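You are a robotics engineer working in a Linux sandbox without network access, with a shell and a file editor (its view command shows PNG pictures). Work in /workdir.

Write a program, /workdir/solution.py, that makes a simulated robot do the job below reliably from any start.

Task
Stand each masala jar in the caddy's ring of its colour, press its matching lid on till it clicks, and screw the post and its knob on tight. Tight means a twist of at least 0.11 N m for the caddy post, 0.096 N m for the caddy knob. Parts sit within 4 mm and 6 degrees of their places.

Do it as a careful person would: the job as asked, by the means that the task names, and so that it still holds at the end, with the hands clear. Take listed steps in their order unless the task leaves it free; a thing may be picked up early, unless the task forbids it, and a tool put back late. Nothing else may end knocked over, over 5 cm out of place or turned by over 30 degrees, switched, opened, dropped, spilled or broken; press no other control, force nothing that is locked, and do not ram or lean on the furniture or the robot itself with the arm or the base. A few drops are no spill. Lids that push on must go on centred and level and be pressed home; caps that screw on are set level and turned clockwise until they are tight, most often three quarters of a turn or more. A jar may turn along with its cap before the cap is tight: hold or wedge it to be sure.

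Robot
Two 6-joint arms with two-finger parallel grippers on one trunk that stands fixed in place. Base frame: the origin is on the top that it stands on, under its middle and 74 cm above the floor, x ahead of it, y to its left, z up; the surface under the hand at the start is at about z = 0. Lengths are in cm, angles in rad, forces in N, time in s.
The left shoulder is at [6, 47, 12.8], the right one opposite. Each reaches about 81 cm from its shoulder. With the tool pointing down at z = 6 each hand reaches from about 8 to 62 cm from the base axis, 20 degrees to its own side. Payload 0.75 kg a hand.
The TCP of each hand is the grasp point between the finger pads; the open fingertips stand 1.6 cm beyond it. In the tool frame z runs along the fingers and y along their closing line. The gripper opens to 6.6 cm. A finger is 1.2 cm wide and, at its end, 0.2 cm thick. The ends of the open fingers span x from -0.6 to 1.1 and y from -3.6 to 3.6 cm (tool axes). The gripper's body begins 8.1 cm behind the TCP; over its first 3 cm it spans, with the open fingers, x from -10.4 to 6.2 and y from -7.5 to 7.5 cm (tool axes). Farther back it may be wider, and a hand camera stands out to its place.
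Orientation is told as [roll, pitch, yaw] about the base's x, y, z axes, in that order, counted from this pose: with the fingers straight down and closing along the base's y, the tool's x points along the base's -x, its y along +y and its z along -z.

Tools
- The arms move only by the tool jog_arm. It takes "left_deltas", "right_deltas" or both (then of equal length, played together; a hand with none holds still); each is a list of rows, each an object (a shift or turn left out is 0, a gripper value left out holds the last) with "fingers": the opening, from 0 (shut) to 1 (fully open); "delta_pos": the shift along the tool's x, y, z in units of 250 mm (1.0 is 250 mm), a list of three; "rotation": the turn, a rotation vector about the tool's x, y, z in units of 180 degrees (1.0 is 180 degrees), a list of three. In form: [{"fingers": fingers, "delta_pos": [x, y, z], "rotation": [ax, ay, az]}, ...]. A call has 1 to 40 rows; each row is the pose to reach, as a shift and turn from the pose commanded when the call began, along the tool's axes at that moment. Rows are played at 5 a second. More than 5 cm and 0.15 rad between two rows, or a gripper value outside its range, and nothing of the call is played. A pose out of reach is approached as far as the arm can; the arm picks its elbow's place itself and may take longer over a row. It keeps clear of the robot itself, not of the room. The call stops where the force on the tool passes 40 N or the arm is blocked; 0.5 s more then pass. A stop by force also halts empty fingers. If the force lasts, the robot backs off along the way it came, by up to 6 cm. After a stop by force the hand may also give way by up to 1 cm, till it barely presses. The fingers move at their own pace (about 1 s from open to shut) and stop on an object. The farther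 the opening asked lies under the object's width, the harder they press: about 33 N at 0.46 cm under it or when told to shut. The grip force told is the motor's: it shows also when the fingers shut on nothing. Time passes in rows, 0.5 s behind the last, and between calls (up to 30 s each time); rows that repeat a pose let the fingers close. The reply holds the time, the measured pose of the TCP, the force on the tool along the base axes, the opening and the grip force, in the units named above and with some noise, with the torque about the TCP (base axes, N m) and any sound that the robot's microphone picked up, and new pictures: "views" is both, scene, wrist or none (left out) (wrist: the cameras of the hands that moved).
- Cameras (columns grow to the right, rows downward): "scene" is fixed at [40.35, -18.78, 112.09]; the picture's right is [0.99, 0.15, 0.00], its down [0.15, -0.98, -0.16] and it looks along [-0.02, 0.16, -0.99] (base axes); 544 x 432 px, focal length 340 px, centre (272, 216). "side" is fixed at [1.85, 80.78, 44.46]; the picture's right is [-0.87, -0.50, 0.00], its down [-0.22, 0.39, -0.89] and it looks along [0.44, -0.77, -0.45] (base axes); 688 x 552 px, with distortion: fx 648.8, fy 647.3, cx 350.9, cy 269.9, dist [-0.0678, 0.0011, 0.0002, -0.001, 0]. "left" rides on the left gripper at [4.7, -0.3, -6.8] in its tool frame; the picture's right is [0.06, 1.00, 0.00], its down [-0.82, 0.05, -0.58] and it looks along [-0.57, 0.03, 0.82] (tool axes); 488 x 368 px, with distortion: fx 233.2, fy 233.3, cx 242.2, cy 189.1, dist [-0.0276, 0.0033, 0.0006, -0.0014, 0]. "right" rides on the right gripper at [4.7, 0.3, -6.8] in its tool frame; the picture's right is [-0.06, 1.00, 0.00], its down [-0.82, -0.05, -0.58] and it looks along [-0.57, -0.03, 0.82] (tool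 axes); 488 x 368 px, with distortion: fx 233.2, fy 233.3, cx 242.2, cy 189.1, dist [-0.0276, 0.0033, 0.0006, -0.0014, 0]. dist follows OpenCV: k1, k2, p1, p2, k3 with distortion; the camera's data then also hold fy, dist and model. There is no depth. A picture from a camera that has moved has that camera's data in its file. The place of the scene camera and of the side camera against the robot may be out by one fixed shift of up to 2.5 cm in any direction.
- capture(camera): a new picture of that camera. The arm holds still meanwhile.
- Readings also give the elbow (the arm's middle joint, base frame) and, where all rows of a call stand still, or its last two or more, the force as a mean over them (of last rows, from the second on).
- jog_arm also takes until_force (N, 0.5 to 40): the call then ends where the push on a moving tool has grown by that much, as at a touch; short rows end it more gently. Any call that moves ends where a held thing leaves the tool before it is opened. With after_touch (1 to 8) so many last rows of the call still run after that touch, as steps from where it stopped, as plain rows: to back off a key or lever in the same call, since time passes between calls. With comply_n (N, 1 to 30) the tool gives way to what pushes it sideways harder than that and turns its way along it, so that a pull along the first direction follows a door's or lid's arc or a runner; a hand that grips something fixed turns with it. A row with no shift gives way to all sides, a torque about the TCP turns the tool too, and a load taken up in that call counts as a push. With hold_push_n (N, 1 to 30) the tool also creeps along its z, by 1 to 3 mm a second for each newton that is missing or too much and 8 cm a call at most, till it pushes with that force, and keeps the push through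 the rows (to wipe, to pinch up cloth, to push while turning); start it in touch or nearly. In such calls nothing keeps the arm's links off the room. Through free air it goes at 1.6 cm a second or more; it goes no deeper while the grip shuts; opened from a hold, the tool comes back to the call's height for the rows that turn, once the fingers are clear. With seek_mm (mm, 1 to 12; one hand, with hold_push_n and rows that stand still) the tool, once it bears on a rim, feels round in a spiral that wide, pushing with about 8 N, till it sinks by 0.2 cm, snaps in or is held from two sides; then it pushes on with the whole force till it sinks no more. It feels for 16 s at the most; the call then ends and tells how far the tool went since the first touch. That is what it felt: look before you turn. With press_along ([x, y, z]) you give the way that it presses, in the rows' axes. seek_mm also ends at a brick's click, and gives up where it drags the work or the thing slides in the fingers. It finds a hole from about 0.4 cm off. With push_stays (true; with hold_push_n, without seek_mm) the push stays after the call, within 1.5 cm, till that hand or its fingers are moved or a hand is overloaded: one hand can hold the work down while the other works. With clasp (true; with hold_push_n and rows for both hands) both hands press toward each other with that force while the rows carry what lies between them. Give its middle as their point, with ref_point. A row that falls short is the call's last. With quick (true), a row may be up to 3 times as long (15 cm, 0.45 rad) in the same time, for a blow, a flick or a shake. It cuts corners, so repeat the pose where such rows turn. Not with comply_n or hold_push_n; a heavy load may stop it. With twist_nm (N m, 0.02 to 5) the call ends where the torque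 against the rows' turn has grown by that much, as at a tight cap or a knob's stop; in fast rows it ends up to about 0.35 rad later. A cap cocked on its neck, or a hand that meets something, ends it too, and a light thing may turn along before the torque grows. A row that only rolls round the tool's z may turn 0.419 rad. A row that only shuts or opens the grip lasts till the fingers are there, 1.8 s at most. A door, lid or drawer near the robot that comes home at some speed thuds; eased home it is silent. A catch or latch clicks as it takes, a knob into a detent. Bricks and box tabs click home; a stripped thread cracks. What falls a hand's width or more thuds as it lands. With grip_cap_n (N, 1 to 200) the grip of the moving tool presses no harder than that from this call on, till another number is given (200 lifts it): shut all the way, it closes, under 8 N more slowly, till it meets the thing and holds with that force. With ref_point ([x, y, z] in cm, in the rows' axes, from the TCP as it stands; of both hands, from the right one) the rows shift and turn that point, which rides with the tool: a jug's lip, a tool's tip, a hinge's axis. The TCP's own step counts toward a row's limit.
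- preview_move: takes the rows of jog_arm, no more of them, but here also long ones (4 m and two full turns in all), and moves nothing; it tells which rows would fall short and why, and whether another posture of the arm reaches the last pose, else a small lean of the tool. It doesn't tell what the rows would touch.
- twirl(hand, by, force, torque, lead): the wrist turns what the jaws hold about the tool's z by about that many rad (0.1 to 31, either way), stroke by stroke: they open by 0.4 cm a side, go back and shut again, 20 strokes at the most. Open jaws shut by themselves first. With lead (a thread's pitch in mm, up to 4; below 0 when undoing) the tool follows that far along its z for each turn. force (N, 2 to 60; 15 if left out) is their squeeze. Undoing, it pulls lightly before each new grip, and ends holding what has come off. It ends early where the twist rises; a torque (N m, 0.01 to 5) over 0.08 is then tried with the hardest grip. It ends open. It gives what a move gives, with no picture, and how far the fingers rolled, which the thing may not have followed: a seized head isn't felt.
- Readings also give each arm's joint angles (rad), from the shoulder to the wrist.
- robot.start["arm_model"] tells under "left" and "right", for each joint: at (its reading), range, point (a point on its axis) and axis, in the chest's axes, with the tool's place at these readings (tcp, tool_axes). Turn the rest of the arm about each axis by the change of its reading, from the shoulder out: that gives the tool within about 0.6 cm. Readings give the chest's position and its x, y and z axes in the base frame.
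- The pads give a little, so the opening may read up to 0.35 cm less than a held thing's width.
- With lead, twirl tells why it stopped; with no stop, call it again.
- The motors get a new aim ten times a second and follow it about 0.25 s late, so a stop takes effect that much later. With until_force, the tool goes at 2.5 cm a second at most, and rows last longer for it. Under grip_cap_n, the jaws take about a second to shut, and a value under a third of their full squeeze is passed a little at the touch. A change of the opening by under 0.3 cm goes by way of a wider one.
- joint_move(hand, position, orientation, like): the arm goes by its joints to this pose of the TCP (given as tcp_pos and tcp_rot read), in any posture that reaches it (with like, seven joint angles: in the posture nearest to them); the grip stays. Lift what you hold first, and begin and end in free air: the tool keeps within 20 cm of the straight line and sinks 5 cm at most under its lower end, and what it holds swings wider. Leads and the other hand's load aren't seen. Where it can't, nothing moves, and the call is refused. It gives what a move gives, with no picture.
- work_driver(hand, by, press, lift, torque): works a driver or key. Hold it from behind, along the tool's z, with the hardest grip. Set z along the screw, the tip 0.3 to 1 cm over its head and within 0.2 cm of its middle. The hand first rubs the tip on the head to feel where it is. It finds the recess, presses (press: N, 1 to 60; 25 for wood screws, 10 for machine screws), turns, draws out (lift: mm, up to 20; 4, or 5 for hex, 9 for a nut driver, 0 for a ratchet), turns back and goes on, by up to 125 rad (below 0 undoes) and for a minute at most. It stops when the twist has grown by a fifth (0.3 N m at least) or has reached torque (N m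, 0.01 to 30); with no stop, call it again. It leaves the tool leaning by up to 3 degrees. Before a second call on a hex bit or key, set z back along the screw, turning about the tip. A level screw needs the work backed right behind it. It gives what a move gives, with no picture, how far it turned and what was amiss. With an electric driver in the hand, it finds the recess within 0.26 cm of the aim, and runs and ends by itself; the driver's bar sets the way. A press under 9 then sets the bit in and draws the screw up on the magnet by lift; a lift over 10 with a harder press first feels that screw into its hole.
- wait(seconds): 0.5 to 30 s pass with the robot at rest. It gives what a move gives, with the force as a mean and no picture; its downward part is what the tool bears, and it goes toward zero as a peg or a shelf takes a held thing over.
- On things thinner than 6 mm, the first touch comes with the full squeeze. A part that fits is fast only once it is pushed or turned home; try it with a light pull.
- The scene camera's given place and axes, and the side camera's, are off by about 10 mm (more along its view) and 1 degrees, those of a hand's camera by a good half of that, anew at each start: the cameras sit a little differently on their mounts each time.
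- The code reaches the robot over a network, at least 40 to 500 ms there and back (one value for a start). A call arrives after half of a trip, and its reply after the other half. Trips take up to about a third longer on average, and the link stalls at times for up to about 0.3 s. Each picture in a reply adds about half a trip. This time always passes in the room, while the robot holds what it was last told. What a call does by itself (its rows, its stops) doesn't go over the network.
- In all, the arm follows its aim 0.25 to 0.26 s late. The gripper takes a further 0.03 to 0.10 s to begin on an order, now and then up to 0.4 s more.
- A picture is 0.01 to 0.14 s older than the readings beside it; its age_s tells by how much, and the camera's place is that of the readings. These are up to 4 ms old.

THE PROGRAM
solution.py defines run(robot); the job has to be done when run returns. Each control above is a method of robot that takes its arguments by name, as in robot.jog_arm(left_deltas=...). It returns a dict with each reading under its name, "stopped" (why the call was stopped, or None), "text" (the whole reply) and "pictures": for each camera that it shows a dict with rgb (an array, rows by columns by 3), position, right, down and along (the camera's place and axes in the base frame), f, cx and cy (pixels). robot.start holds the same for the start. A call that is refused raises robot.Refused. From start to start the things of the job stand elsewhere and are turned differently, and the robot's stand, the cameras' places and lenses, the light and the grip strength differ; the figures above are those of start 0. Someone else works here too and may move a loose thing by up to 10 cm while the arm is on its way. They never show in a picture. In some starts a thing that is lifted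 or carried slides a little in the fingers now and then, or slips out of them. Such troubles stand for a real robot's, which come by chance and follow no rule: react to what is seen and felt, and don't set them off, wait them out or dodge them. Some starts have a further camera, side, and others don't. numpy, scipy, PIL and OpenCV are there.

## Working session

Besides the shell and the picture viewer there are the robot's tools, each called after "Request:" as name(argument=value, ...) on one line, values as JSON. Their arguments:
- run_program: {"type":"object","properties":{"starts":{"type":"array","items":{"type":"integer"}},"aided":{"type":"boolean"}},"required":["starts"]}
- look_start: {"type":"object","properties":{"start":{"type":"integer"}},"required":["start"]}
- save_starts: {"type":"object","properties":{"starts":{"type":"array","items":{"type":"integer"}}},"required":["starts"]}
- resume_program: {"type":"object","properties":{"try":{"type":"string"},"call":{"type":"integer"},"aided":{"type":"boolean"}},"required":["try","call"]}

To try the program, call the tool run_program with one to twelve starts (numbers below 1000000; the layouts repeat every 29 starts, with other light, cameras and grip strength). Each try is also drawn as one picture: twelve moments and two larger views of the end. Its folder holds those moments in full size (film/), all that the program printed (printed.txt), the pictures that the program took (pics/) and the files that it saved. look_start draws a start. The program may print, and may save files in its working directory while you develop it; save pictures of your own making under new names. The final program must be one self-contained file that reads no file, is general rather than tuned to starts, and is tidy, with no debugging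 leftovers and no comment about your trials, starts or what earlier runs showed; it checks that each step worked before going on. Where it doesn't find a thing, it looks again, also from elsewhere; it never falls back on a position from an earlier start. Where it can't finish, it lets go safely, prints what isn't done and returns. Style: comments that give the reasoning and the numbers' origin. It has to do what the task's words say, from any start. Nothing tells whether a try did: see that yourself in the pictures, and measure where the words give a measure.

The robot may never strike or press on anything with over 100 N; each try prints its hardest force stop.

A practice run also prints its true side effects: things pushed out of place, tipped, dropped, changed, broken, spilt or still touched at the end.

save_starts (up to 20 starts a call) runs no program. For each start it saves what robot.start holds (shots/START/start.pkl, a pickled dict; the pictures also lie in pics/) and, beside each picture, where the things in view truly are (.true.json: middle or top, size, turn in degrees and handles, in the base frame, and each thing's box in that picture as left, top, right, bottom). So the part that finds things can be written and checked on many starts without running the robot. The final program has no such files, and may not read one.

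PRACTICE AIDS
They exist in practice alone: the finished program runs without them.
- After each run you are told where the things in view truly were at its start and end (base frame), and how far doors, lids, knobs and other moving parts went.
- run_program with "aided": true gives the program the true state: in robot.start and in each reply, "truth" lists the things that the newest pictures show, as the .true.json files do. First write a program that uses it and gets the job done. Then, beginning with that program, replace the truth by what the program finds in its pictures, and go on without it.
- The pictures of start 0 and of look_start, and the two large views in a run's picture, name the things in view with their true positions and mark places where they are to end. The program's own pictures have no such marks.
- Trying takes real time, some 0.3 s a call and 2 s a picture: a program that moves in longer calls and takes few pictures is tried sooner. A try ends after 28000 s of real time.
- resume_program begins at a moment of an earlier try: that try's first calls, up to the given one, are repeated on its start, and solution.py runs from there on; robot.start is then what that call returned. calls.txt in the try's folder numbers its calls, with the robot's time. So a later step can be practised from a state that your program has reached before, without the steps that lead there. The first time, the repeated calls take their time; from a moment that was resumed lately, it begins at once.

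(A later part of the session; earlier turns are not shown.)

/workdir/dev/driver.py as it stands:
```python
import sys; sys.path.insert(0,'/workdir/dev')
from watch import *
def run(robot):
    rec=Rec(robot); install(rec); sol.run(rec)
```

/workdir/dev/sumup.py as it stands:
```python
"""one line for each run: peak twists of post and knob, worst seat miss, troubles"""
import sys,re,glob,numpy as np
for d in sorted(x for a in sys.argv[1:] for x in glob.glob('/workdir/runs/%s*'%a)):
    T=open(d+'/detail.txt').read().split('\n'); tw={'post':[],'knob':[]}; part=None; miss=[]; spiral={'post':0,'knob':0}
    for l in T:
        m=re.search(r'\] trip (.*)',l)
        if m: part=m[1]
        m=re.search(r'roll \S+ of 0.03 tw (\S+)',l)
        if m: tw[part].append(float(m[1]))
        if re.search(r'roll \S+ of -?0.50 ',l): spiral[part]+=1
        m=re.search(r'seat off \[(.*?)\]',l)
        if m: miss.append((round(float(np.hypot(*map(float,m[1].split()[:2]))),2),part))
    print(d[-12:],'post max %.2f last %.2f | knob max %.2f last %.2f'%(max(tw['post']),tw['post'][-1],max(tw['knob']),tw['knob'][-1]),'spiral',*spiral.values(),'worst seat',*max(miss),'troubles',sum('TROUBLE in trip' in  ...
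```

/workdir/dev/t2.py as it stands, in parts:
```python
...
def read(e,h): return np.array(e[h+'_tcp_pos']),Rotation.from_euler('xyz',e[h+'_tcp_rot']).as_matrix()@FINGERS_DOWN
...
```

View /tmp/m.png

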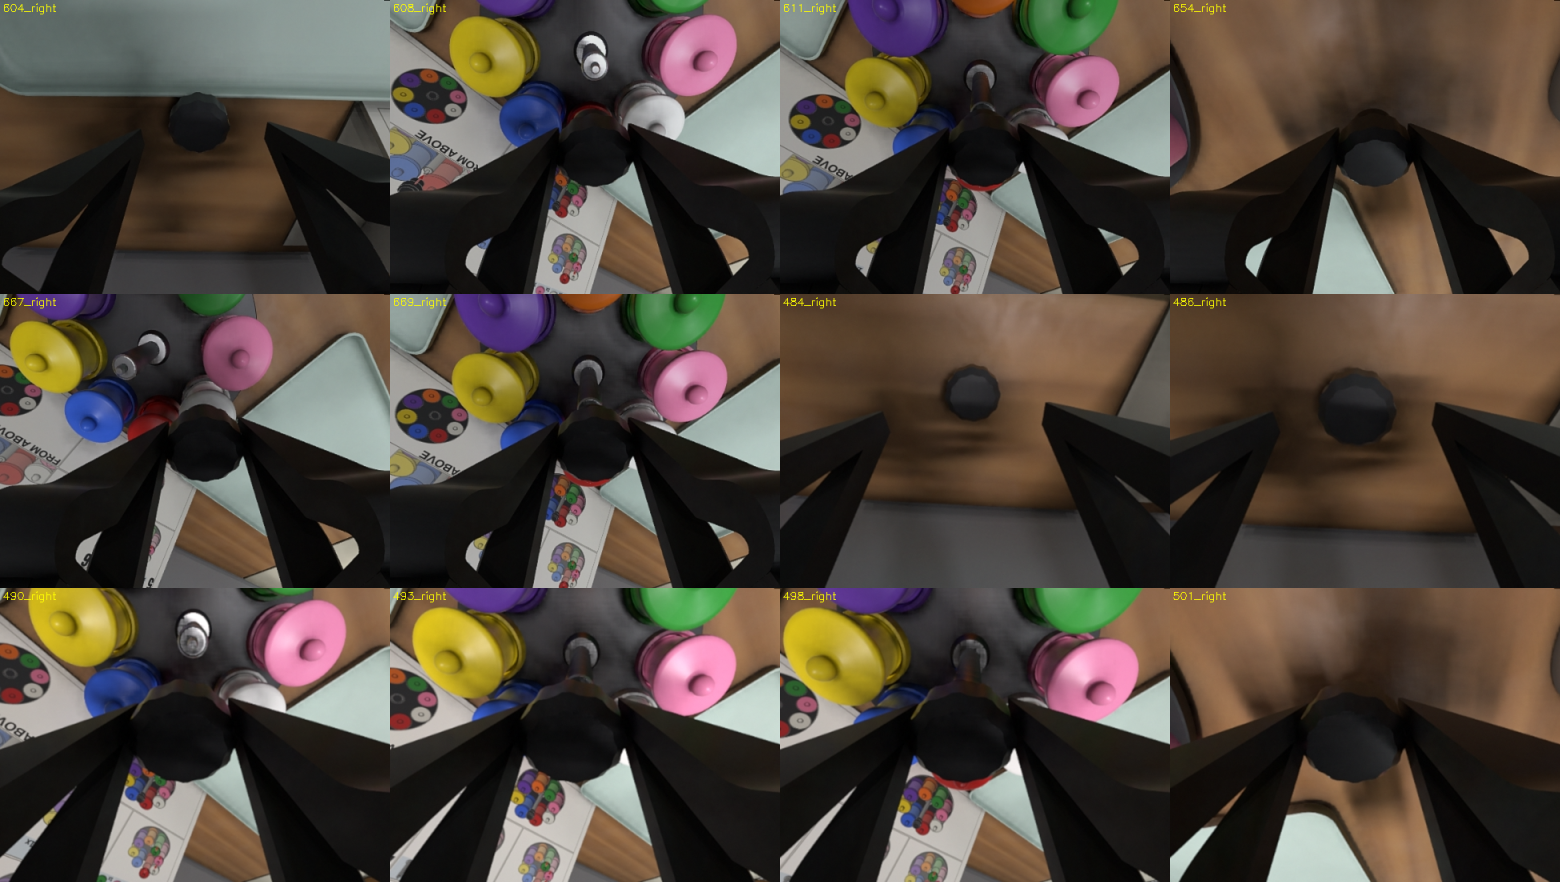

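```bash
cd /workdir; for r in 052 057 059 063; do echo "== $r"; grep -h -v "^Done" runs/${r}_start*/printed.txt | sort | uniq -c; done; python3 dev/sumup.py 059 | tail -14; for d in runs/057_start* runs/059_start*; do python3 - $d <<'EOF'
import sys,re
t=open(sys.argv[1]+'/detail.txt').read().split('\n')
out=[];cur=None
for l in t:
    if 'find_thread' in l and l.startswith('['): cur=0
    elif cur is not None and 'roll' in l: cur+=1
    elif cur is not None and ('on stud' in l or 'TROUBLE' in l): out.append((cur,l.strip()[-10:])); cur=None
print(sys.argv[1][-8:],out)
EOF
done
```

```text
== 052
      1 Not done: white lid.
      2 Trying again: the left arm fell short of its aim.
      1 Trying again: the purple lid did not click.
      1 Trying again: the right arm fell short of its aim.
      1 Trying again: the right arm stopped: stopped in row 1 (right hand): the force on the tool passed its limit at 40 N (the readings are from after the stop); the commanded pose is now the measured one.
      1 Trying again: the right arm stopped: stopped in row 7 (right hand): the held thing left the tool; the commanded pose is now the measured one.
      1 Trying again: the right arm stopped: stopped in row 8 (right hand): the held thing left the tool; the commanded pose is now the measured one.
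      1 Trying again: the white lid seems to sit 0.7 cm and 5 degrees off.
      2 Trying again: the white lid seems to sit 0.8 cm and 6 degrees off.
      4 Trying again: the white lid seems to sit 0.8 cm and 7 degrees off.
      1 Trying again: the white lid seems to sit 0.9 cm and 6 degrees off.
== 057
      1 Not done: purple lid.
      6 Trying again: no hand can get at the purple lid and its seat.
      1 Trying again: the fingers do not get down to the purple lid.
      1 Trying again: the left arm stopped: stopped in row 13 (left hand): the held thing left the tool; the commanded pose is now the measured one.
      1 Trying again: the right arm fell short of its aim.
      1 Trying again: the yellow lid did not click.
== 059
      1 Not done: post, knob.
      7 Trying again: no hand can get at the post and its seat.
      1 Trying again: the left arm stopped: stopped in row 8 (left hand): the held thing left the tool; the commanded pose is now the measured one.
      2 Trying again: the orange lid did not click.
== 063
      2 Trying again: the knob did not find its stud.
      1 Trying again: the red lid did not click.
59_start1022 post max 0.22 last 0.05 | knob max 0.35 last 0.35 spiral 0 0 worst seat 0.2 pink lid troubles 0
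59_start1023 post max 0.21 last 0.21 | knob max 0.25 last 0.25 spiral 0 0 worst seat 0.15 orange lid troubles 0
59_start1024 post max 0.26 last 0.26 | knob max 0.36 last 0.36 spiral 0 0 worst seat 0.33 orange lid troubles 0
tart1002 [(0, 'tud z 0.32'), (0, 'tud z 0.57')]
tart1005 [(0, 'tud z 0.47'), (0, 'tud z 0.71')]
tart1012 [(0, 'tud z 0.38'), (1, 'tud z 0.58')]
tart1013 [(0, 'tud z 0.38'), (1, 'tud z 0.51')]
tart1014 [(0, 'tud z 0.35'), (0, 'tud z 0.52')]
tart1015 [(0, 'tud z 0.37'), (0, 'tud z 0.58')]
tart1016 [(0, 'tud z 0.41'), (0, 'tud z 0.58')]
tart1017 [(0, 'tud z 0.42'), (0, 'tud z 0.62')]
tart1018 [(0, 'tud z 0.34'), (0, 'tud z 0.59')]
tart1019 [(0, 'tud z 0.38'), (0, 'tud z 0.51')]
tart1020 [(0, 'tud z 0.47'), (0, 'tud z 0.61')]
tart1021 [(0, 'tud z 0.43'), (0, 'tud z 0.52')]
tart1022 [(0, 'tud z 0.33'), (0, 'tud z 0.53')]
tart1023 [(0, 'tud z 0.33'), (0, 'tud z 0.45')]
tart1024 [(0, 'tud z 0.36'), (0, 'tud z 0.50')]
tart1025 []
tart1026 [(0, 'tud z 0.36'), (0, 'tud z 0.57')]
tart1027 [(0, 'tud z 0.45'), (0, 'tud z 0.55')]
tart1028 [(0, 'tud z 0.43'), (0, 'tud z 0.54')]
tart1029 [(0, 'tud z 0.38'), (0, 'tud z 0.55')]
tart1030 [(0, 'tud z 0.30'), (2, 'tud z 0.62')]
tart1031 [(0, 'tud z 0.37'), (0, 'tud z 0.44')]
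tart1032 [(0, 'tud z 0.33'), (3, 'tud z 0.58')]
tart1033 [(0, 'tud z 0.34'), (0, 'tud z 0.61')]Traceback (most recent call last):
  File "/workdir/dev/sumup.py", line 13, in <module>
    print(d[-12:],'post max %.2f last %.2f | knob max %.2f last %.2f'%(max(tw['post']),tw['post'][-1],max(tw['knob']),tw['knob'][-1]),'spiral',*spiral.values(),'worst seat',*max(miss),'troubles',sum('TROUBLE in trip' in l for l in T))
                                                                       ~~~^^^^^^^^^^^^
ValueError: max() iterable argument is empty
```

```bash
cd /workdir; cmp dev/sol.py tmp/sol_063.py && cp dev/driver.py solution.py; df -h /workdir | tail -1
```

```text
/dev/vda        252G   19G   64G  23% /
```

Request:
run_program(starts=[1034,1039,1046,1047,1048,1049,1050,1051,1052,1053,1054,1055])

```text
start 1034: the program ran to its end; ended at 1270 s after 582 calls; force stops 0; side effects: none; picture: runs/064_start1034/film.png
truly, at the start (base frame, cm): spice caddy middle [39.6, -11.5, 1.5], turned -90.0 degrees; masala jar middle [36.7, -32.3, 3.6], turned -90.0 degrees; masala jar middle [43.7, 13.6, 3.6], turned -94.0 degrees; masala jar middle [57.2, 21.6, 3.2], turned 164.0 degrees; masala jar middle [46.7, -44.4, 3.6], turned -107.0 degrees; masala jar middle [56.3, 31.8, 3.2], turned 54.0 degrees; masala jar middle [36.7, -51.3, 3.6], turned 110.0 degrees; masala jar middle [49.7, 41.7, 3.2], turned -127.0 degrees; masala jar middle [46.5, -32.2, 3.6], turned -170.0 degrees; masala jar lid middle [28.4, 25.1, 1.9], turned -69.0 degrees; masala jar lid middle [32.7, -41.9, 1.9], turned -173.0 degrees; masala jar lid middle [26.9, -51.3, 1.9], turned -90.0 degrees; masala jar lid middle [37.1, 28.5, 1.9], turned -90.0 degrees; masala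 jar lid middle [36.4, -65.2, 1.5], turned 75.0 degrees; masala jar lid middle [15.9, 24.7, 1.5], turned 178.0 degrees; masala jar lid middle [26.9, -32.3, 1.9], turned -90.0 degrees
truly, at the end (base frame, cm): spice caddy middle [39.5, -11.4, 1.5], turned -92.0 degrees; masala jar middle [48.7, -11.5, 4.4], turned -43.0 degrees; masala jar middle [45.8, -18.0, 4.4], turned -176.0 degrees; masala jar middle [39.3, -20.4, 4.4], turned 71.0 degrees; masala jar middle [32.9, -17.6, 4.4], turned 11.0 degrees; masala jar middle [30.4, -11.0, 4.4], turned -21.0 degrees; masala jar middle [33.4, -4.7, 4.4], turned 174.0 degrees; masala jar middle [39.8, -2.3, 4.4], turned 179.0 degrees; masala jar middle [46.2, -5.1, 4.4], turned -144.0 degrees; masala jar lid middle [48.7, -11.5, 8.6], turned -151.0 degrees; masala jar lid middle [45.8, -18.0, 8.6], turned -148.0 degrees; masala jar lid middle [39.3, -20.4, 8.6], turned -41.0 degrees; masala jar lid middle [32.9, -17.6, 8.6], turned -172.0 degrees; masala jar lid middle [30.4, -11.0, 8.6], turned 68.0 degrees; masala jar lid middle [33.4, -4.7, 8.6], turned -179.0 degrees; masala jar lid middle [39.8, -2.3, 8.6], turned -75.0 degrees
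Trying again: the knob did not find its stud.
Done: jars, lids, post and knob are in place.

start 1039: the program ran to its end; ended at 1080 s after 539 calls; force stops 0; side effects: none; picture: runs/064_start1039/film.png
truly, at the start (base frame, cm): spice caddy middle [38.2, -6.7, 1.5], turned -91.0 degrees; masala jar middle [19.0, -13.0, 3.2], turned -47.0 degrees; masala jar middle [47.4, 17.1, 3.6], turned 55.0 degrees; masala jar middle [37.1, 24.0, 3.6], turned -10.0 degrees; masala jar middle [46.9, -37.0, 3.6], turned 30.0 degrees; masala jar middle [48.8, 43.1, 3.2], turned 142.0 degrees; masala jar middle [38.7, -58.4, 3.2], turned -66.0 degrees; masala jar middle [37.1, 14.5, 3.6], turned 150.0 degrees; masala jar middle [17.7, -37.0, 3.2], turned -37.0 degrees; masala jar lid middle [27.3, 34.8, 1.9], turned 113.0 degrees; masala jar lid middle [36.1, -45.2, 1.9], turned 82.0 degrees; masala jar lid middle [27.3, -46.5, 1.9], turned -90.0 degrees; masala jar lid middle [58.3, 24.8, 1.5], turned -78.0 degrees; masala jar lid middle [64.1, -50.2, 1.5], turned 179.0 degrees; masala jar lid middle [6.9, 27.5, 1.5], turned 151.0 degrees; masala jar lid middle [31.7, -31.2, 1.9], turned -53.0 degrees
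truly, at the end (base frame, cm): spice caddy middle [38.3, -7.1, 1.5], turned -91.0 degrees; masala jar middle [47.5, -7.2, 4.4], turned -44.0 degrees; masala jar middle [44.8, -13.6, 4.4], turned -20.0 degrees; masala jar middle [38.2, -16.2, 4.4], turned -80.0 degrees; masala jar middle [31.8, -13.3, 4.4], turned 139.0 degrees; masala jar middle [29.2, -6.9, 4.4], turned 60.0 degrees; masala jar middle [31.9, -0.5, 4.4], turned 6.0 degrees; masala jar middle [38.5, 2.1, 4.4], turned 143.0 degrees; masala jar middle [44.8, -0.8, 4.4], turned -170.0 degrees; masala jar lid middle [47.5, -7.2, 8.6], turned 12.0 degrees; masala jar lid middle [44.8, -13.6, 8.6], turned 119.0 degrees; masala jar lid middle [38.2, -16.2, 8.6], turned -46.0 degrees; masala jar lid middle [31.8, -13.3, 8.6], turned 177.0 degrees; masala jar lid middle [29.2, -6.9, 8.6], turned -69.0 degrees; masala jar lid middle [31.9, -0.5, 8.6], turned 179.0 degrees; masala jar lid middle [38.5, 2.1, 8.6], turned -27.0 degrees
Done: jars, lids, post and knob are in place.

start 1046: the program ran to its end; ended at 1067 s after 559 calls; force stops 0; side effects: none; picture: runs/064_start1046/film.png
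truly, at the start (base frame, cm): spice caddy middle [39.6, -6.5, 1.5], turned -90.0 degrees; masala jar middle [14.7, -20.1, 3.2], turned -104.0 degrees; masala jar middle [39.0, 17.3, 3.6], turned 126.0 degrees; masala jar middle [38.3, 31.9, 3.6], turned 75.0 degrees; masala jar middle [41.3, -37.5, 3.6], turned 57.0 degrees; masala jar middle [41.0, 47.6, 3.2], turned 117.0 degrees; masala jar middle [26.1, -60.6, 3.2], turned 83.0 degrees; masala jar middle [16.1, 25.9, 3.2], turned 73.0 degrees; masala jar middle [46.9, -25.5, 3.6], turned -170.0 degrees; masala jar lid middle [27.3, 24.0, 1.9], turned -90.0 degrees; masala jar lid middle [38.7, -56.3, 1.5], turned -84.0 degrees; masala jar lid middle [27.9, -26.9, 1.9], turned 13.0 degrees; masala jar lid middle [25.2, 43.0, 1.5], turned -15.0 degrees; masala jar lid middle [30.8, -38.3, 1.9], turned -154.0 degrees; masala jar lid middle [27.3, 33.5, 1.9], turned -90.0 degrees; masala jar lid middle [38.3, -26.1, 1.9], turned 91.0 degrees
truly, at the end (base frame, cm): spice caddy middle [39.6, -6.5, 1.5], turned -90.0 degrees; masala jar middle [48.6, -6.4, 4.4], turned -102.0 degrees; masala jar middle [46.1, -12.9, 4.4], turned 55.0 degrees; masala jar middle [39.6, -15.5, 4.4], turned -13.0 degrees; masala jar middle [33.2, -12.9, 4.4], turned 163.0 degrees; masala jar middle [30.5, -6.5, 4.4], turned 29.0 degrees; masala jar middle [33.2, 0.0, 4.4], turned 66.0 degrees; masala jar middle [39.5, 2.6, 4.4], turned 87.0 degrees; masala jar middle [46.1, 0.1, 4.4], turned -148.0 degrees; masala jar lid middle [48.6, -6.4, 8.6], turned -150.0 degrees; masala jar lid middle [46.1, -12.9, 8.6], turned -29.0 degrees; masala jar lid middle [39.6, -15.5, 8.6], turned 10.0 degrees; masala jar lid middle [33.2,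 -12.9, 8.6], turned -105.0 degrees; masala jar lid middle [30.5, -6.5, 8.6], turned -118.0 degrees; masala jar lid middle [33.2, 0.0, 8.6], turned -118.0 degrees; masala jar lid middle [39.5, 2.6, 8.6], turned 117.0 degrees
Done: jars, lids, post and knob are in place.

start 1047: the program ran to its end; ended at 1142 s after 519 calls; force stops 0; side effects: none; picture: runs/064_start1047/film.png
truly, at the start (base frame, cm): spice caddy middle [39.6, 3.5, 1.5], turned -90.0 degrees; masala jar middle [35.7, -35.3, 3.6], turned -23.0 degrees; masala jar middle [61.1, 32.6, 3.2], turned 30.0 degrees; masala jar middle [37.8, 27.7, 3.6], turned -43.0 degrees; masala jar middle [46.9, -27.0, 3.6], turned 30.0 degrees; masala jar middle [39.0, 56.5, 3.2], turned -95.0 degrees; masala jar middle [34.3, -46.4, 3.2], turned 155.0 degrees; masala jar middle [47.9, 39.2, 3.6], turned 1.0 degrees; masala jar middle [46.9, -17.5, 3.6], turned -170.0 degrees; masala jar lid middle [26.5, 55.0, 1.5], turned 129.0 degrees; masala jar lid middle [27.3, -27.0, 1.9], turned -90.0 degrees; masala jar lid middle [14.8, -21.2, 1.5], turned 32.0 degrees; masala jar lid middle [15.1, 33.2, 1.5], turned 36.0 degrees; masala jar lid middle [44.5, -36.6, 1.9], turned 2.0 degrees; masala jar lid middle [33.2, 43.1, 1.9], turned 170.0 degrees; masala jar lid middle [17.7, 8.1, 1.5], turned 30.0 degrees
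truly, at the end (base frame, cm): spice caddy middle [39.5, 3.9, 1.5], turned -89.0 degrees; masala jar middle [48.6, 4.2, 4.4], turned -5.0 degrees; masala jar middle [46.2, -2.4, 4.4], turned -35.0 degrees; masala jar middle [39.8, -5.3, 4.4], turned -40.0 degrees; masala jar middle [33.2, -2.6, 4.4], turned 13.0 degrees; masala jar middle [30.4, 3.6, 4.4], turned -171.0 degrees; masala jar middle [33.0, 10.3, 4.4], turned -141.0 degrees; masala jar middle [39.4, 13.0, 4.4], turned -32.0 degrees; masala jar middle [45.8, 10.6, 4.4], turned -84.0 degrees; masala jar lid middle [48.6, 4.2, 8.6], turned 64.0 degrees; masala jar lid middle [46.2, -2.4, 8.6], turned -86.0 degrees; masala jar lid middle [39.8, -5.3, 8.6], turned 15.0 degrees; masala jar lid middle [33.2, -2.6, 8.6], turned 172.0 degrees; masala jar lid middle [30.4, 3.6, 8.6], turned 52.0 degrees; masala jar lid middle [33.0, 10.3, 8.6], turned 127.0 degrees; masala jar lid middle [39.4, 13.0, 8.6], turned 61.0 degrees
Done: jars, lids, post and knob are in place.

start 1048: the program ran to its end; ended at 1080 s after 552 calls; force stops 0; side effects: none; picture: runs/064_start1048/film.png
truly, at the start (base frame, cm): spice caddy middle [38.1, 3.9, 1.5], turned -88.0 degrees; masala jar middle [31.2, -18.9, 3.6], turned -179.0 degrees; masala jar middle [44.5, 45.8, 3.6], turned -111.0 degrees; masala jar middle [32.2, 36.6, 3.6], turned -18.0 degrees; masala jar middle [44.5, -29.7, 3.6], turned 89.0 degrees; masala jar middle [32.1, 56.2, 3.2], turned -88.0 degrees; masala jar middle [44.6, -49.0, 3.2], turned -125.0 degrees; masala jar middle [30.9, 27.2, 3.6], turned 142.0 degrees; masala jar middle [42.1, -17.1, 3.6], turned -170.0 degrees; masala jar lid middle [21.5, 39.2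, 1.9], turned -10.0 degrees; masala jar lid middle [23.7, -33.5, 1.9], turned -105.0 degrees; masala jar lid middle [13.3, -31.5, 1.5], turned 67.0 degrees; masala jar lid middle [33.6, 46.0, 1.9], turned -98.0 degrees; masala jar lid middle [32.3, -26.7, 1.9], turned -90.0 degrees; masala jar lid middle [23.9, 47.4, 1.9], turned -98.0 degrees; masala jar lid middle [22.5, -17.3, 1.9], turned -90.0 degrees
truly, at the end (base frame, cm): spice caddy middle [38.0, 3.9, 1.5], turned -89.0 degrees; masala jar middle [47.2, 4.3, 4.4], turned 178.0 degrees; masala jar middle [44.7, -2.3, 4.4], turned 168.0 degrees; masala jar middle [38.3, -5.3, 4.4], turned -15.0 degrees; masala jar middle [31.9, -2.6, 4.4], turned 65.0 degrees; masala jar middle [28.9, 3.6, 4.4], turned -165.0 degrees; masala jar middle [31.5, 10.2, 4.4], turned -46.0 degrees; masala jar middle [38.0, 13.0, 4.4], turned 133.0 degrees; masala jar middle [44.4, 10.6, 4.4], turned -100.0 degrees; masala jar lid middle [47.2, 4.3, 8.6], turned -40.0 degrees; masala jar lid middle [44.7, -2.3, 8.6], turned -164.0 degrees; masala jar lid middle [38.3, -5.3, 8.6], turned -28.0 degrees; masala jar lid middle [31.9, -2.6, 8.6], turned -161.0 degrees; masala jar lid middle [28.9, 3.6, 8.6], turned -63.0 degrees; masala jar lid middle [31.5, 10.2, 8.6], turned 165.0 degrees; masala jar lid middle [38.0, 13.0, 8.6], turned -43.0 degrees
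Done: jars, lids, post and knob are in place.

start 1049: the program ran to its end; ended at 1117 s after 572 calls; force stops 0; side effects: none; picture: runs/064_start1049/film.png
truly, at the start (base frame, cm): spice caddy middle [39.6, -1.5, 1.5], turned -90.0 degrees; masala jar middle [41.8, -55.5, 3.2], turned 155.0 degrees; masala jar middle [66.0, 29.4, 3.2], turned -35.0 degrees; masala jar middle [40.6, 35.7, 3.6], turned -81.0 degrees; masala jar middle [27.9, -51.4, 3.2], turned -161.0 degrees; masala jar middle [39.0, 49.0, 3.2], turned -73.0 degrees; masala jar middle [37.1, -41.5, 3.6], turned 110.0 degrees; masala jar middle [37.1, 19.5, 3.6], turned 150.0 degrees; masala jar middle [60.2, -31.7, 3.2], turned 63.0 degrees; masala jar lid middle [27.3, 29.0, 1.9], turned -90.0 degrees; masala jar lid middle [27.3, -32.0, 1.9], turned -90.0 degrees; masala jar lid middle [27.3, -41.5, 1.9], turned -90.0 degrees; masala jar lid middle [47.0, 22.4, 1.9], turned 55.0 degrees; masala jar lid middle [44.3, -24.3, 1.9], turned -80.0 degrees; masala jar lid middle [26.6, 40.3, 1.9], turned 160.0 degrees; masala jar lid middle [18.0, -4.5, 1.5], turned -179.0 degrees
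truly, at the end (base frame, cm): spice caddy middle [38.7, -3.0, 1.5], turned -91.0 degrees; masala jar middle [47.9, -3.2, 4.4], turned -126.0 degrees; masala jar middle [45.0, -9.5, 4.4], turned 180.0 degrees; masala jar middle [38.6, -12.1, 4.4], turned 176.0 degrees; masala jar middle [32.1, -9.1, 4.4], turned -26.0 degrees; masala jar middle [29.6, -2.9, 4.4], turned -141.0 degrees; masala jar middle [32.5, 3.6, 4.4], turned 160.0 degrees; masala jar middle [39.0, 6.2, 4.4], turned 138.0 degrees; masala jar middle [45.2, 3.2, 4.4], turned 143.0 degrees; masala jar lid middle [47.9, -3.2, 8.6], turned -94.0 degrees; masala jar lid middle [45.0, -9.5, 8.6], turned -82.0 degrees; masala jar lid middle [38.6, -12.1, 8.6], turned -61.0 degrees; masala jar lid middle [32.1, -9.1, 8.6], turned 19.0 degrees; masala jar lid middle [29.6, -2.9, 8.6], turned -49.0 degrees; masala jar lid middle [32.5, 3.6, 8.6], turned 120.0 degrees; masala jar lid middle [39.0, 6.2, 8.6], turned -156.0 degrees
Done: jars, lids, post and knob are in place.

start 1050: the program ran to its end; ended at 1125 s after 532 calls; force stops 0; side effects: none; picture: runs/064_start1050/film.png
truly, at the start (base frame, cm): spice caddy middle [38.3, 3.8, 1.5], turned -92.0 degrees; masala jar middle [47.3, -32.7, 3.6], turned 17.0 degrees; masala jar middle [16.8, 13.1, 3.2], turned 76.0 degrees; masala jar middle [64.2, 45.7, 3.2], turned 49.0 degrees; masala jar middle [64.3, -23.9, 3.2], turned 175.0 degrees; masala jar middle [22.8, 52.2, 3.2], turned 23.0 degrees; masala jar middle [12.4, -27.3, 3.2], turned -119.0 degrees; masala jar middle [58.2, 31.2, 3.2], turned -75.0 degrees; masala jar middle [46.9, -17.5, 3.6], turned -170.0 degrees; masala jar lid middle [35.8, 27.2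, 1.9], turned -25.0 degrees; masala jar lid middle [28.7, -33.4, 1.9], turned 157.0 degrees; masala jar lid middle [38.6, -49.7, 1.5], turned 75.0 degrees; masala jar lid middle [43.0, 43.8, 1.9], turned 128.0 degrees; masala jar lid middle [38.3, -32.3, 1.9], turned -5.0 degrees; masala jar lid middle [27.3, 43.5, 1.9], turned -90.0 degrees; masala jar lid middle [27.3, -17.5, 1.9], turned -90.0 degrees
truly, at the end (base frame, cm): spice caddy middle [38.3, 3.8, 1.5], turned -92.0 degrees; masala jar middle [47.4, 3.4, 4.4], turned 45.0 degrees; masala jar middle [44.4, -2.9, 4.4], turned 45.0 degrees; masala jar middle [37.9, -5.2, 4.4], turned 21.0 degrees; masala jar middle [31.5, -2.4, 4.4], turned -76.0 degrees; masala jar middle [29.1, 4.1, 4.4], turned -58.0 degrees; masala jar middle [32.1, 10.6, 4.4], turned 138.0 degrees; masala jar middle [38.6, 12.9, 4.4], turned -36.0 degrees; masala jar middle [45.1, 10.0, 4.4], turned -91.0 degrees; masala jar lid middle [47.4, 3.4, 8.6], turned -42.0 degrees; masala jar lid middle [44.4, -2.9, 8.6], turned 175.0 degrees; masala jar lid middle [37.9, -5.2, 8.6], turned 72.0 degrees; masala jar lid middle [31.5, -2.4, 8.6], turned 74.0 degrees; masala jar lid middle [29.1, 4.1, 8.6], turned 33.0 degrees; masala jar lid middle [32.1, 10.6, 8.6], turned -131.0 degrees; masala jar lid middle [38.6, 12.9, 8.6], turned -37.0 degrees
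Done: jars, lids, post and knob are in place.

start 1051: the program ran to its end; ended at 1049 s after 552 calls; force stops 0; side effects: none; picture: runs/064_start1051/film.png
truly, at the start (base frame, cm): spice caddy middle [39.6, -6.5, 1.5], turned -90.0 degrees; masala jar middle [34.9, -26.9, 3.6], turned -91.0 degrees; masala jar middle [44.2, 44.2, 3.2], turned -94.0 degrees; masala jar middle [35.7, 22.6, 3.6], turned -10.0 degrees; masala jar middle [44.6, -59.7, 3.2], turned -56.0 degrees; masala jar middle [44.5, 26.2, 3.6], turned -179.0 degrees; masala jar middle [20.7, -54.6, 3.2], turned -73.0 degrees; masala jar middle [35.7, 13.1, 3.6], turned 150.0 degrees; masala jar middle [43.9, -29.9, 3.6], turned 42.0 degrees; masala jar lid middle [24.2, 29.6, 1.9], turned 117.0 degrees; masala jar lid middle [24.9, -36.2, 1.9], turned -91.0 degrees; masala jar lid middle [32.0, -45.1, 1.9], turned -23.0 degrees; masala jar lid middle [35.7, 32.1, 1.9], turned -90.0 degrees; masala jar lid middle [34.7, -36.4, 1.9], turned -91.0 degrees; masala jar lid middle [29.7, 45.0, 1.5], turned 161.0 degrees; masala jar lid middle [60.5, -33.1, 1.5], turned -169.0 degrees
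truly, at the end (base frame, cm): spice caddy middle [39.6, -6.5, 1.5], turned -90.0 degrees; masala jar middle [48.7, -6.6, 4.4], turned -53.0 degrees; masala jar middle [46.1, -12.9, 4.4], turned 155.0 degrees; masala jar middle [39.5, -15.6, 4.4], turned -82.0 degrees; masala jar middle [33.2, -12.8, 4.4], turned 23.0 degrees; masala jar middle [30.5, -6.5, 4.4], turned 124.0 degrees; masala jar middle [33.1, 0.0, 4.4], turned 16.0 degrees; masala jar middle [39.6, 2.5, 4.4], turned 146.0 degrees; masala jar middle [46.1, -0.1, 4.4], turned 67.0 degrees; masala jar lid middle [48.7, -6.6, 8.6], turned 51.0 degrees; masala jar lid middle [46.1, -12.9, 8.6], turned -81.0 degrees; masala jar lid middle [39.5, -15.6, 8.6], turned 15.0 degrees; masala jar lid middle [33.2, -12.8, 8.6], turned -167.0 degrees; masala jar lid middle [30.5, -6.5, 8.6], turned -52.0 degrees; masala jar lid middle [33.1, 0.0, 8.6], turned 105.0 degrees; masala jar lid middle [39.6, 2.5, 8.6], turned -158.0 degrees
Done: jars, lids, post and knob are in place.

start 1052: the program ran to its end; ended at 1216 s after 547 calls; force stops 0; side effects: none; picture: runs/064_start1052/film.png
truly, at the start (base frame, cm): spice caddy middle [37.1, 3.5, 1.5], turned -92.0 degrees; masala jar middle [37.1, -17.5, 3.6], turned -90.0 degrees; masala jar middle [46.9, 24.5, 3.6], turned -50.0 degrees; masala jar middle [13.6, 28.4, 3.2], turned 63.0 degrees; masala jar middle [48.8, -27.3, 3.6], turned 123.0 degrees; masala jar middle [42.7, 54.1, 3.2], turned 113.0 degrees; masala jar middle [56.5, -41.4, 3.2], turned 58.0 degrees; masala jar middle [37.3, 43.3, 3.6], turned 172.0 degrees; masala jar middle [46.9, -17.5, 3.6], turned -170.0 degrees; masala jar lid middle [27.2, 29.4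, 1.9], turned -31.0 degrees; masala jar lid middle [7.2, -29.2, 1.5], turned 118.0 degrees; masala jar lid middle [27.3, -36.5, 1.9], turned -90.0 degrees; masala jar lid middle [32.4, 52.5, 1.5], turned 7.0 degrees; masala jar lid middle [37.0, -36.3, 1.9], turned -134.0 degrees; masala jar lid middle [27.3, 43.5, 1.9], turned -90.0 degrees; masala jar lid middle [27.9, -20.4, 1.9], turned 1.0 degrees
truly, at the end (base frame, cm): spice caddy middle [37.0, 3.6, 1.5], turned -91.0 degrees; masala jar middle [46.0, 3.4, 4.4], turned -81.0 degrees; masala jar middle [43.4, -3.1, 4.4], turned -104.0 degrees; masala jar middle [36.9, -5.6, 4.4], turned 102.0 degrees; masala jar middle [30.3, -2.7, 4.4], turned 112.0 degrees; masala jar middle [28.0, 3.8, 4.4], turned 39.0 degrees; masala jar middle [30.9, 10.2, 4.4], turned 121.0 degrees; masala jar middle [37.2, 12.7, 4.4], turned 132.0 degrees; masala jar middle [43.6, 9.9, 4.4], turned -93.0 degrees; masala jar lid middle [46.0, 3.4, 8.6], turned -39.0 degrees; masala jar lid middle [43.4, -3.1, 8.6], turned -148.0 degrees; masala jar lid middle [36.9, -5.6, 8.6], turned -61.0 degrees; masala jar lid middle [30.3, -2.7, 8.6], turned -66.0 degrees; masala jar lid middle [28.0, 3.8, 8.6], turned -85.0 degrees; masala jar lid middle [30.9, 10.2, 8.6], turned -132.0 degrees; masala jar lid middle [37.2, 12.7, 8.6], turned 63.0 degrees
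Done: jars, lids, post and knob are in place.

start 1053: the program ran to its end; ended at 1186 s after 591 calls; force stops 0; side effects: none; picture: runs/064_start1053/film.png
truly, at the start (base frame, cm): spice caddy middle [39.6, 3.5, 1.5], turned -90.0 degrees; masala jar middle [42.7, -17.8, 3.6], turned 9.0 degrees; masala jar middle [38.4, 46.6, 3.6], turned -36.0 degrees; masala jar middle [39.4, 35.2, 3.6], turned 83.0 degrees; masala jar middle [47.6, -49.5, 3.2], turned -128.0 degrees; masala jar middle [58.2, 35.8, 3.2], turned 134.0 degrees; masala jar middle [18.5, -33.0, 3.2], turned -112.0 degrees; masala jar middle [34.6, 26.4, 3.6], turned 171.0 degrees; masala jar middle [62.2, -22.7, 3.2], turned 168.0 degrees; masala jar lid middle [25.9, 35.0, 1.9], turned -92.0 degrees; masala jar lid middle [27.3, -27.0, 1.9], turned -90.0 degrees; masala jar lid middle [27.3, -36.5, 1.9], turned -90.0 degrees; masala jar lid middle [24.9, 53.9, 1.5], turned -124.0 degrees; masala jar lid middle [37.4, -33.7, 1.9], turned -17.0 degrees; masala jar lid middle [26.3, 44.5, 1.9], turned -92.0 degrees; masala jar lid middle [27.3, -17.5, 1.9], turned -90.0 degrees
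truly, at the end (base frame, cm): spice caddy middle [39.6, 4.0, 1.5], turned -89.0 degrees; masala jar middle [48.7, 4.2, 4.4], turned 18.0 degrees; masala jar middle [46.1, -2.3, 4.4], turned -143.0 degrees; masala jar middle [39.8, -5.0, 4.4], turned 77.0 degrees; masala jar middle [33.3, -2.6, 4.4], turned -165.0 degrees; masala jar middle [30.5, 3.8, 4.4], turned 162.0 degrees; masala jar middle [32.9, 10.3, 4.4], turned -173.0 degrees; masala jar middle [39.5, 13.0, 4.4], turned 162.0 degrees; masala jar middle [45.8, 10.6, 4.4], turned -128.0 degrees; masala jar lid middle [48.7, 4.2, 8.6], turned -109.0 degrees; masala jar lid middle [46.1, -2.3, 8.6], turned -96.0 degrees; masala jar lid middle [39.8, -5.0, 8.6], turned -63.0 degrees; masala jar lid middle [33.3, -2.6, 8.6], turned 156.0 degrees; masala jar lid middle [30.5, 3.8, 8.6], turned 27.0 degrees; masala jar lid middle [32.9, 10.3, 8.6], turned -136.0 degrees; masala jar lid middle [39.5, 13.0, 8.6], turned -34.0 degrees
Trying again: the knob did not find its stud.
Done: jars, lids, post and knob are in place.

start 1054: the program ran to its end; ended at 1105 s after 550 calls; force stops 0; side effects: none; picture: runs/064_start1054/film.png
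truly, at the start (base frame, cm): spice caddy middle [37.4, 3.8, 1.5], turned -91.0 degrees; masala jar middle [37.1, -17.5, 3.6], turned -90.0 degrees; masala jar middle [45.6, 35.7, 3.6], turned -160.0 degrees; masala jar middle [26.7, 52.5, 3.2], turned -33.0 degrees; masala jar middle [48.3, -33.7, 3.6], turned 10.0 degrees; masala jar middle [48.8, 54.6, 3.2], turned -11.0 degrees; masala jar middle [64.2, -25.5, 3.2], turned 176.0 degrees; masala jar middle [37.1, 24.5, 3.6], turned 150.0 degrees; masala jar middle [46.9, -17.5, 3.6], turned -170.0 degrees; masala jar lid middle [25.9, 28.0, 1.9], turned 143.0 degrees; masala jar lid middle [40.5, -48.0, 1.5], turned 132.0 degrees; masala jar lid middle [31.7, -35.9, 1.9], turned 163.0 degrees; masala jar lid middle [37.1, 43.5, 1.9], turned -90.0 degrees; masala jar lid middle [16.5, -6.5, 1.5], turned 8.0 degrees; masala jar lid middle [27.3, 43.5, 1.9], turned -90.0 degrees; masala jar lid middle [28.2, -26.0, 1.9], turned 150.0 degrees
truly, at the end (base frame, cm): spice caddy middle [37.3, 3.9, 1.5], turned -91.0 degrees; masala jar middle [46.3, 3.8, 4.4], turned -83.0 degrees; masala jar middle [43.8, -2.7, 4.4], turned 133.0 degrees; masala jar middle [37.1, -5.3, 4.4], turned -75.0 degrees; masala jar middle [30.9, -2.4, 4.4], turned 3.0 degrees; masala jar middle [28.2, 3.9, 4.4], turned -83.0 degrees; masala jar middle [30.9, 10.4, 4.4], turned -147.0 degrees; masala jar middle [37.4, 12.9, 4.4], turned 139.0 degrees; masala jar middle [43.8, 10.3, 4.4], turned -85.0 degrees; masala jar lid middle [46.3, 3.8, 8.6], turned 137.0 degrees; masala jar lid middle [43.8, -2.7, 8.6], turned -173.0 degrees; masala jar lid middle [37.1, -5.3, 8.6], turned -165.0 degrees; masala jar lid middle [30.9, -2.4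, 8.6], turned -145.0 degrees; masala jar lid middle [28.2, 3.9, 8.6], turned 24.0 degrees; masala jar lid middle [30.9, 10.4, 8.6], turned -133.0 degrees; masala jar lid middle [37.4, 12.9, 8.6], turned -142.0 degrees
Done: jars, lids, post and knob are in place.

start 1055: the program ran to its end; ended at 1153 s after 532 calls; force stops 0; side effects: none; picture: runs/064_start1055/film.png
truly, at the start (base frame, cm): spice caddy middle [39.6, 3.5, 1.5], turned -90.0 degrees; masala jar middle [63.3, -29.0, 3.2], turned 44.0 degrees; masala jar middle [21.8, 27.6, 3.6], turned -118.0 degrees; masala jar middle [35.4, 35.4, 3.6], turned -16.0 degrees; masala jar middle [35.9, -49.2, 3.2], turned -34.0 degrees; masala jar middle [43.6, 25.2, 3.6], turned -174.0 degrees; masala jar middle [59.3, -39.2, 3.2], turned -178.0 degrees; masala jar middle [34.4, 25.9, 3.6], turned 144.0 degrees; masala jar middle [39.8, -18.2, 3.6], turned 76.0 degrees; masala jar lid middle [25.7, 36.4, 1.9], turned -96.0 degrees; masala jar lid middle [44.7, -27.6, 1.9], turned 150.0 degrees; masala jar lid middle [10.9, -34.4, 1.5], turned -98.0 degrees; masala jar lid middle [35.7, 46.2, 1.9], turned -60.0 degrees; masala jar lid middle [31.9, -36.8, 1.9], turned 77.0 degrees; masala jar lid middle [26.6, 45.8, 1.9], turned -96.0 degrees; masala jar lid middle [19.4, -3.6, 1.5], turned 86.0 degrees
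truly, at the end (base frame, cm): spice caddy middle [39.6, 3.5, 1.5], turned -90.0 degrees; masala jar middle [48.7, 3.4, 4.4], turned 77.0 degrees; masala jar middle [46.1, -3.1, 4.4], turned 151.0 degrees; masala jar middle [39.6, -5.7, 4.4], turned -22.0 degrees; masala jar middle [33.3, -2.9, 4.4], turned -72.0 degrees; masala jar middle [30.5, 3.4, 4.4], turned 157.0 degrees; masala jar middle [33.3, 9.9, 4.4], turned -125.0 degrees; masala jar middle [39.6, 12.5, 4.4], turned 135.0 degrees; masala jar middle [45.9, 9.9, 4.4], turned 171.0 degrees; masala jar lid middle [48.7, 3.4, 8.6], turned -114.0 degrees; masala jar lid middle [46.1, -3.1, 8.6], turned 170.0 degrees; masala jar lid middle [39.6, -5.7, 8.6], turned 155.0 degrees; masala jar lid middle [33.3, -2.9, 8.6], turned -120.0 degrees; masala jar lid middle [30.5, 3.4, 8.6], turned 121.0 degrees; masala jar lid middle [33.3, 9.9, 8.6], turned -146.0 degrees; masala jar lid middle [39.6, 12.5, 8.6], turned 114.0 degrees
Done: jars, lids, post and knob are in place.
```

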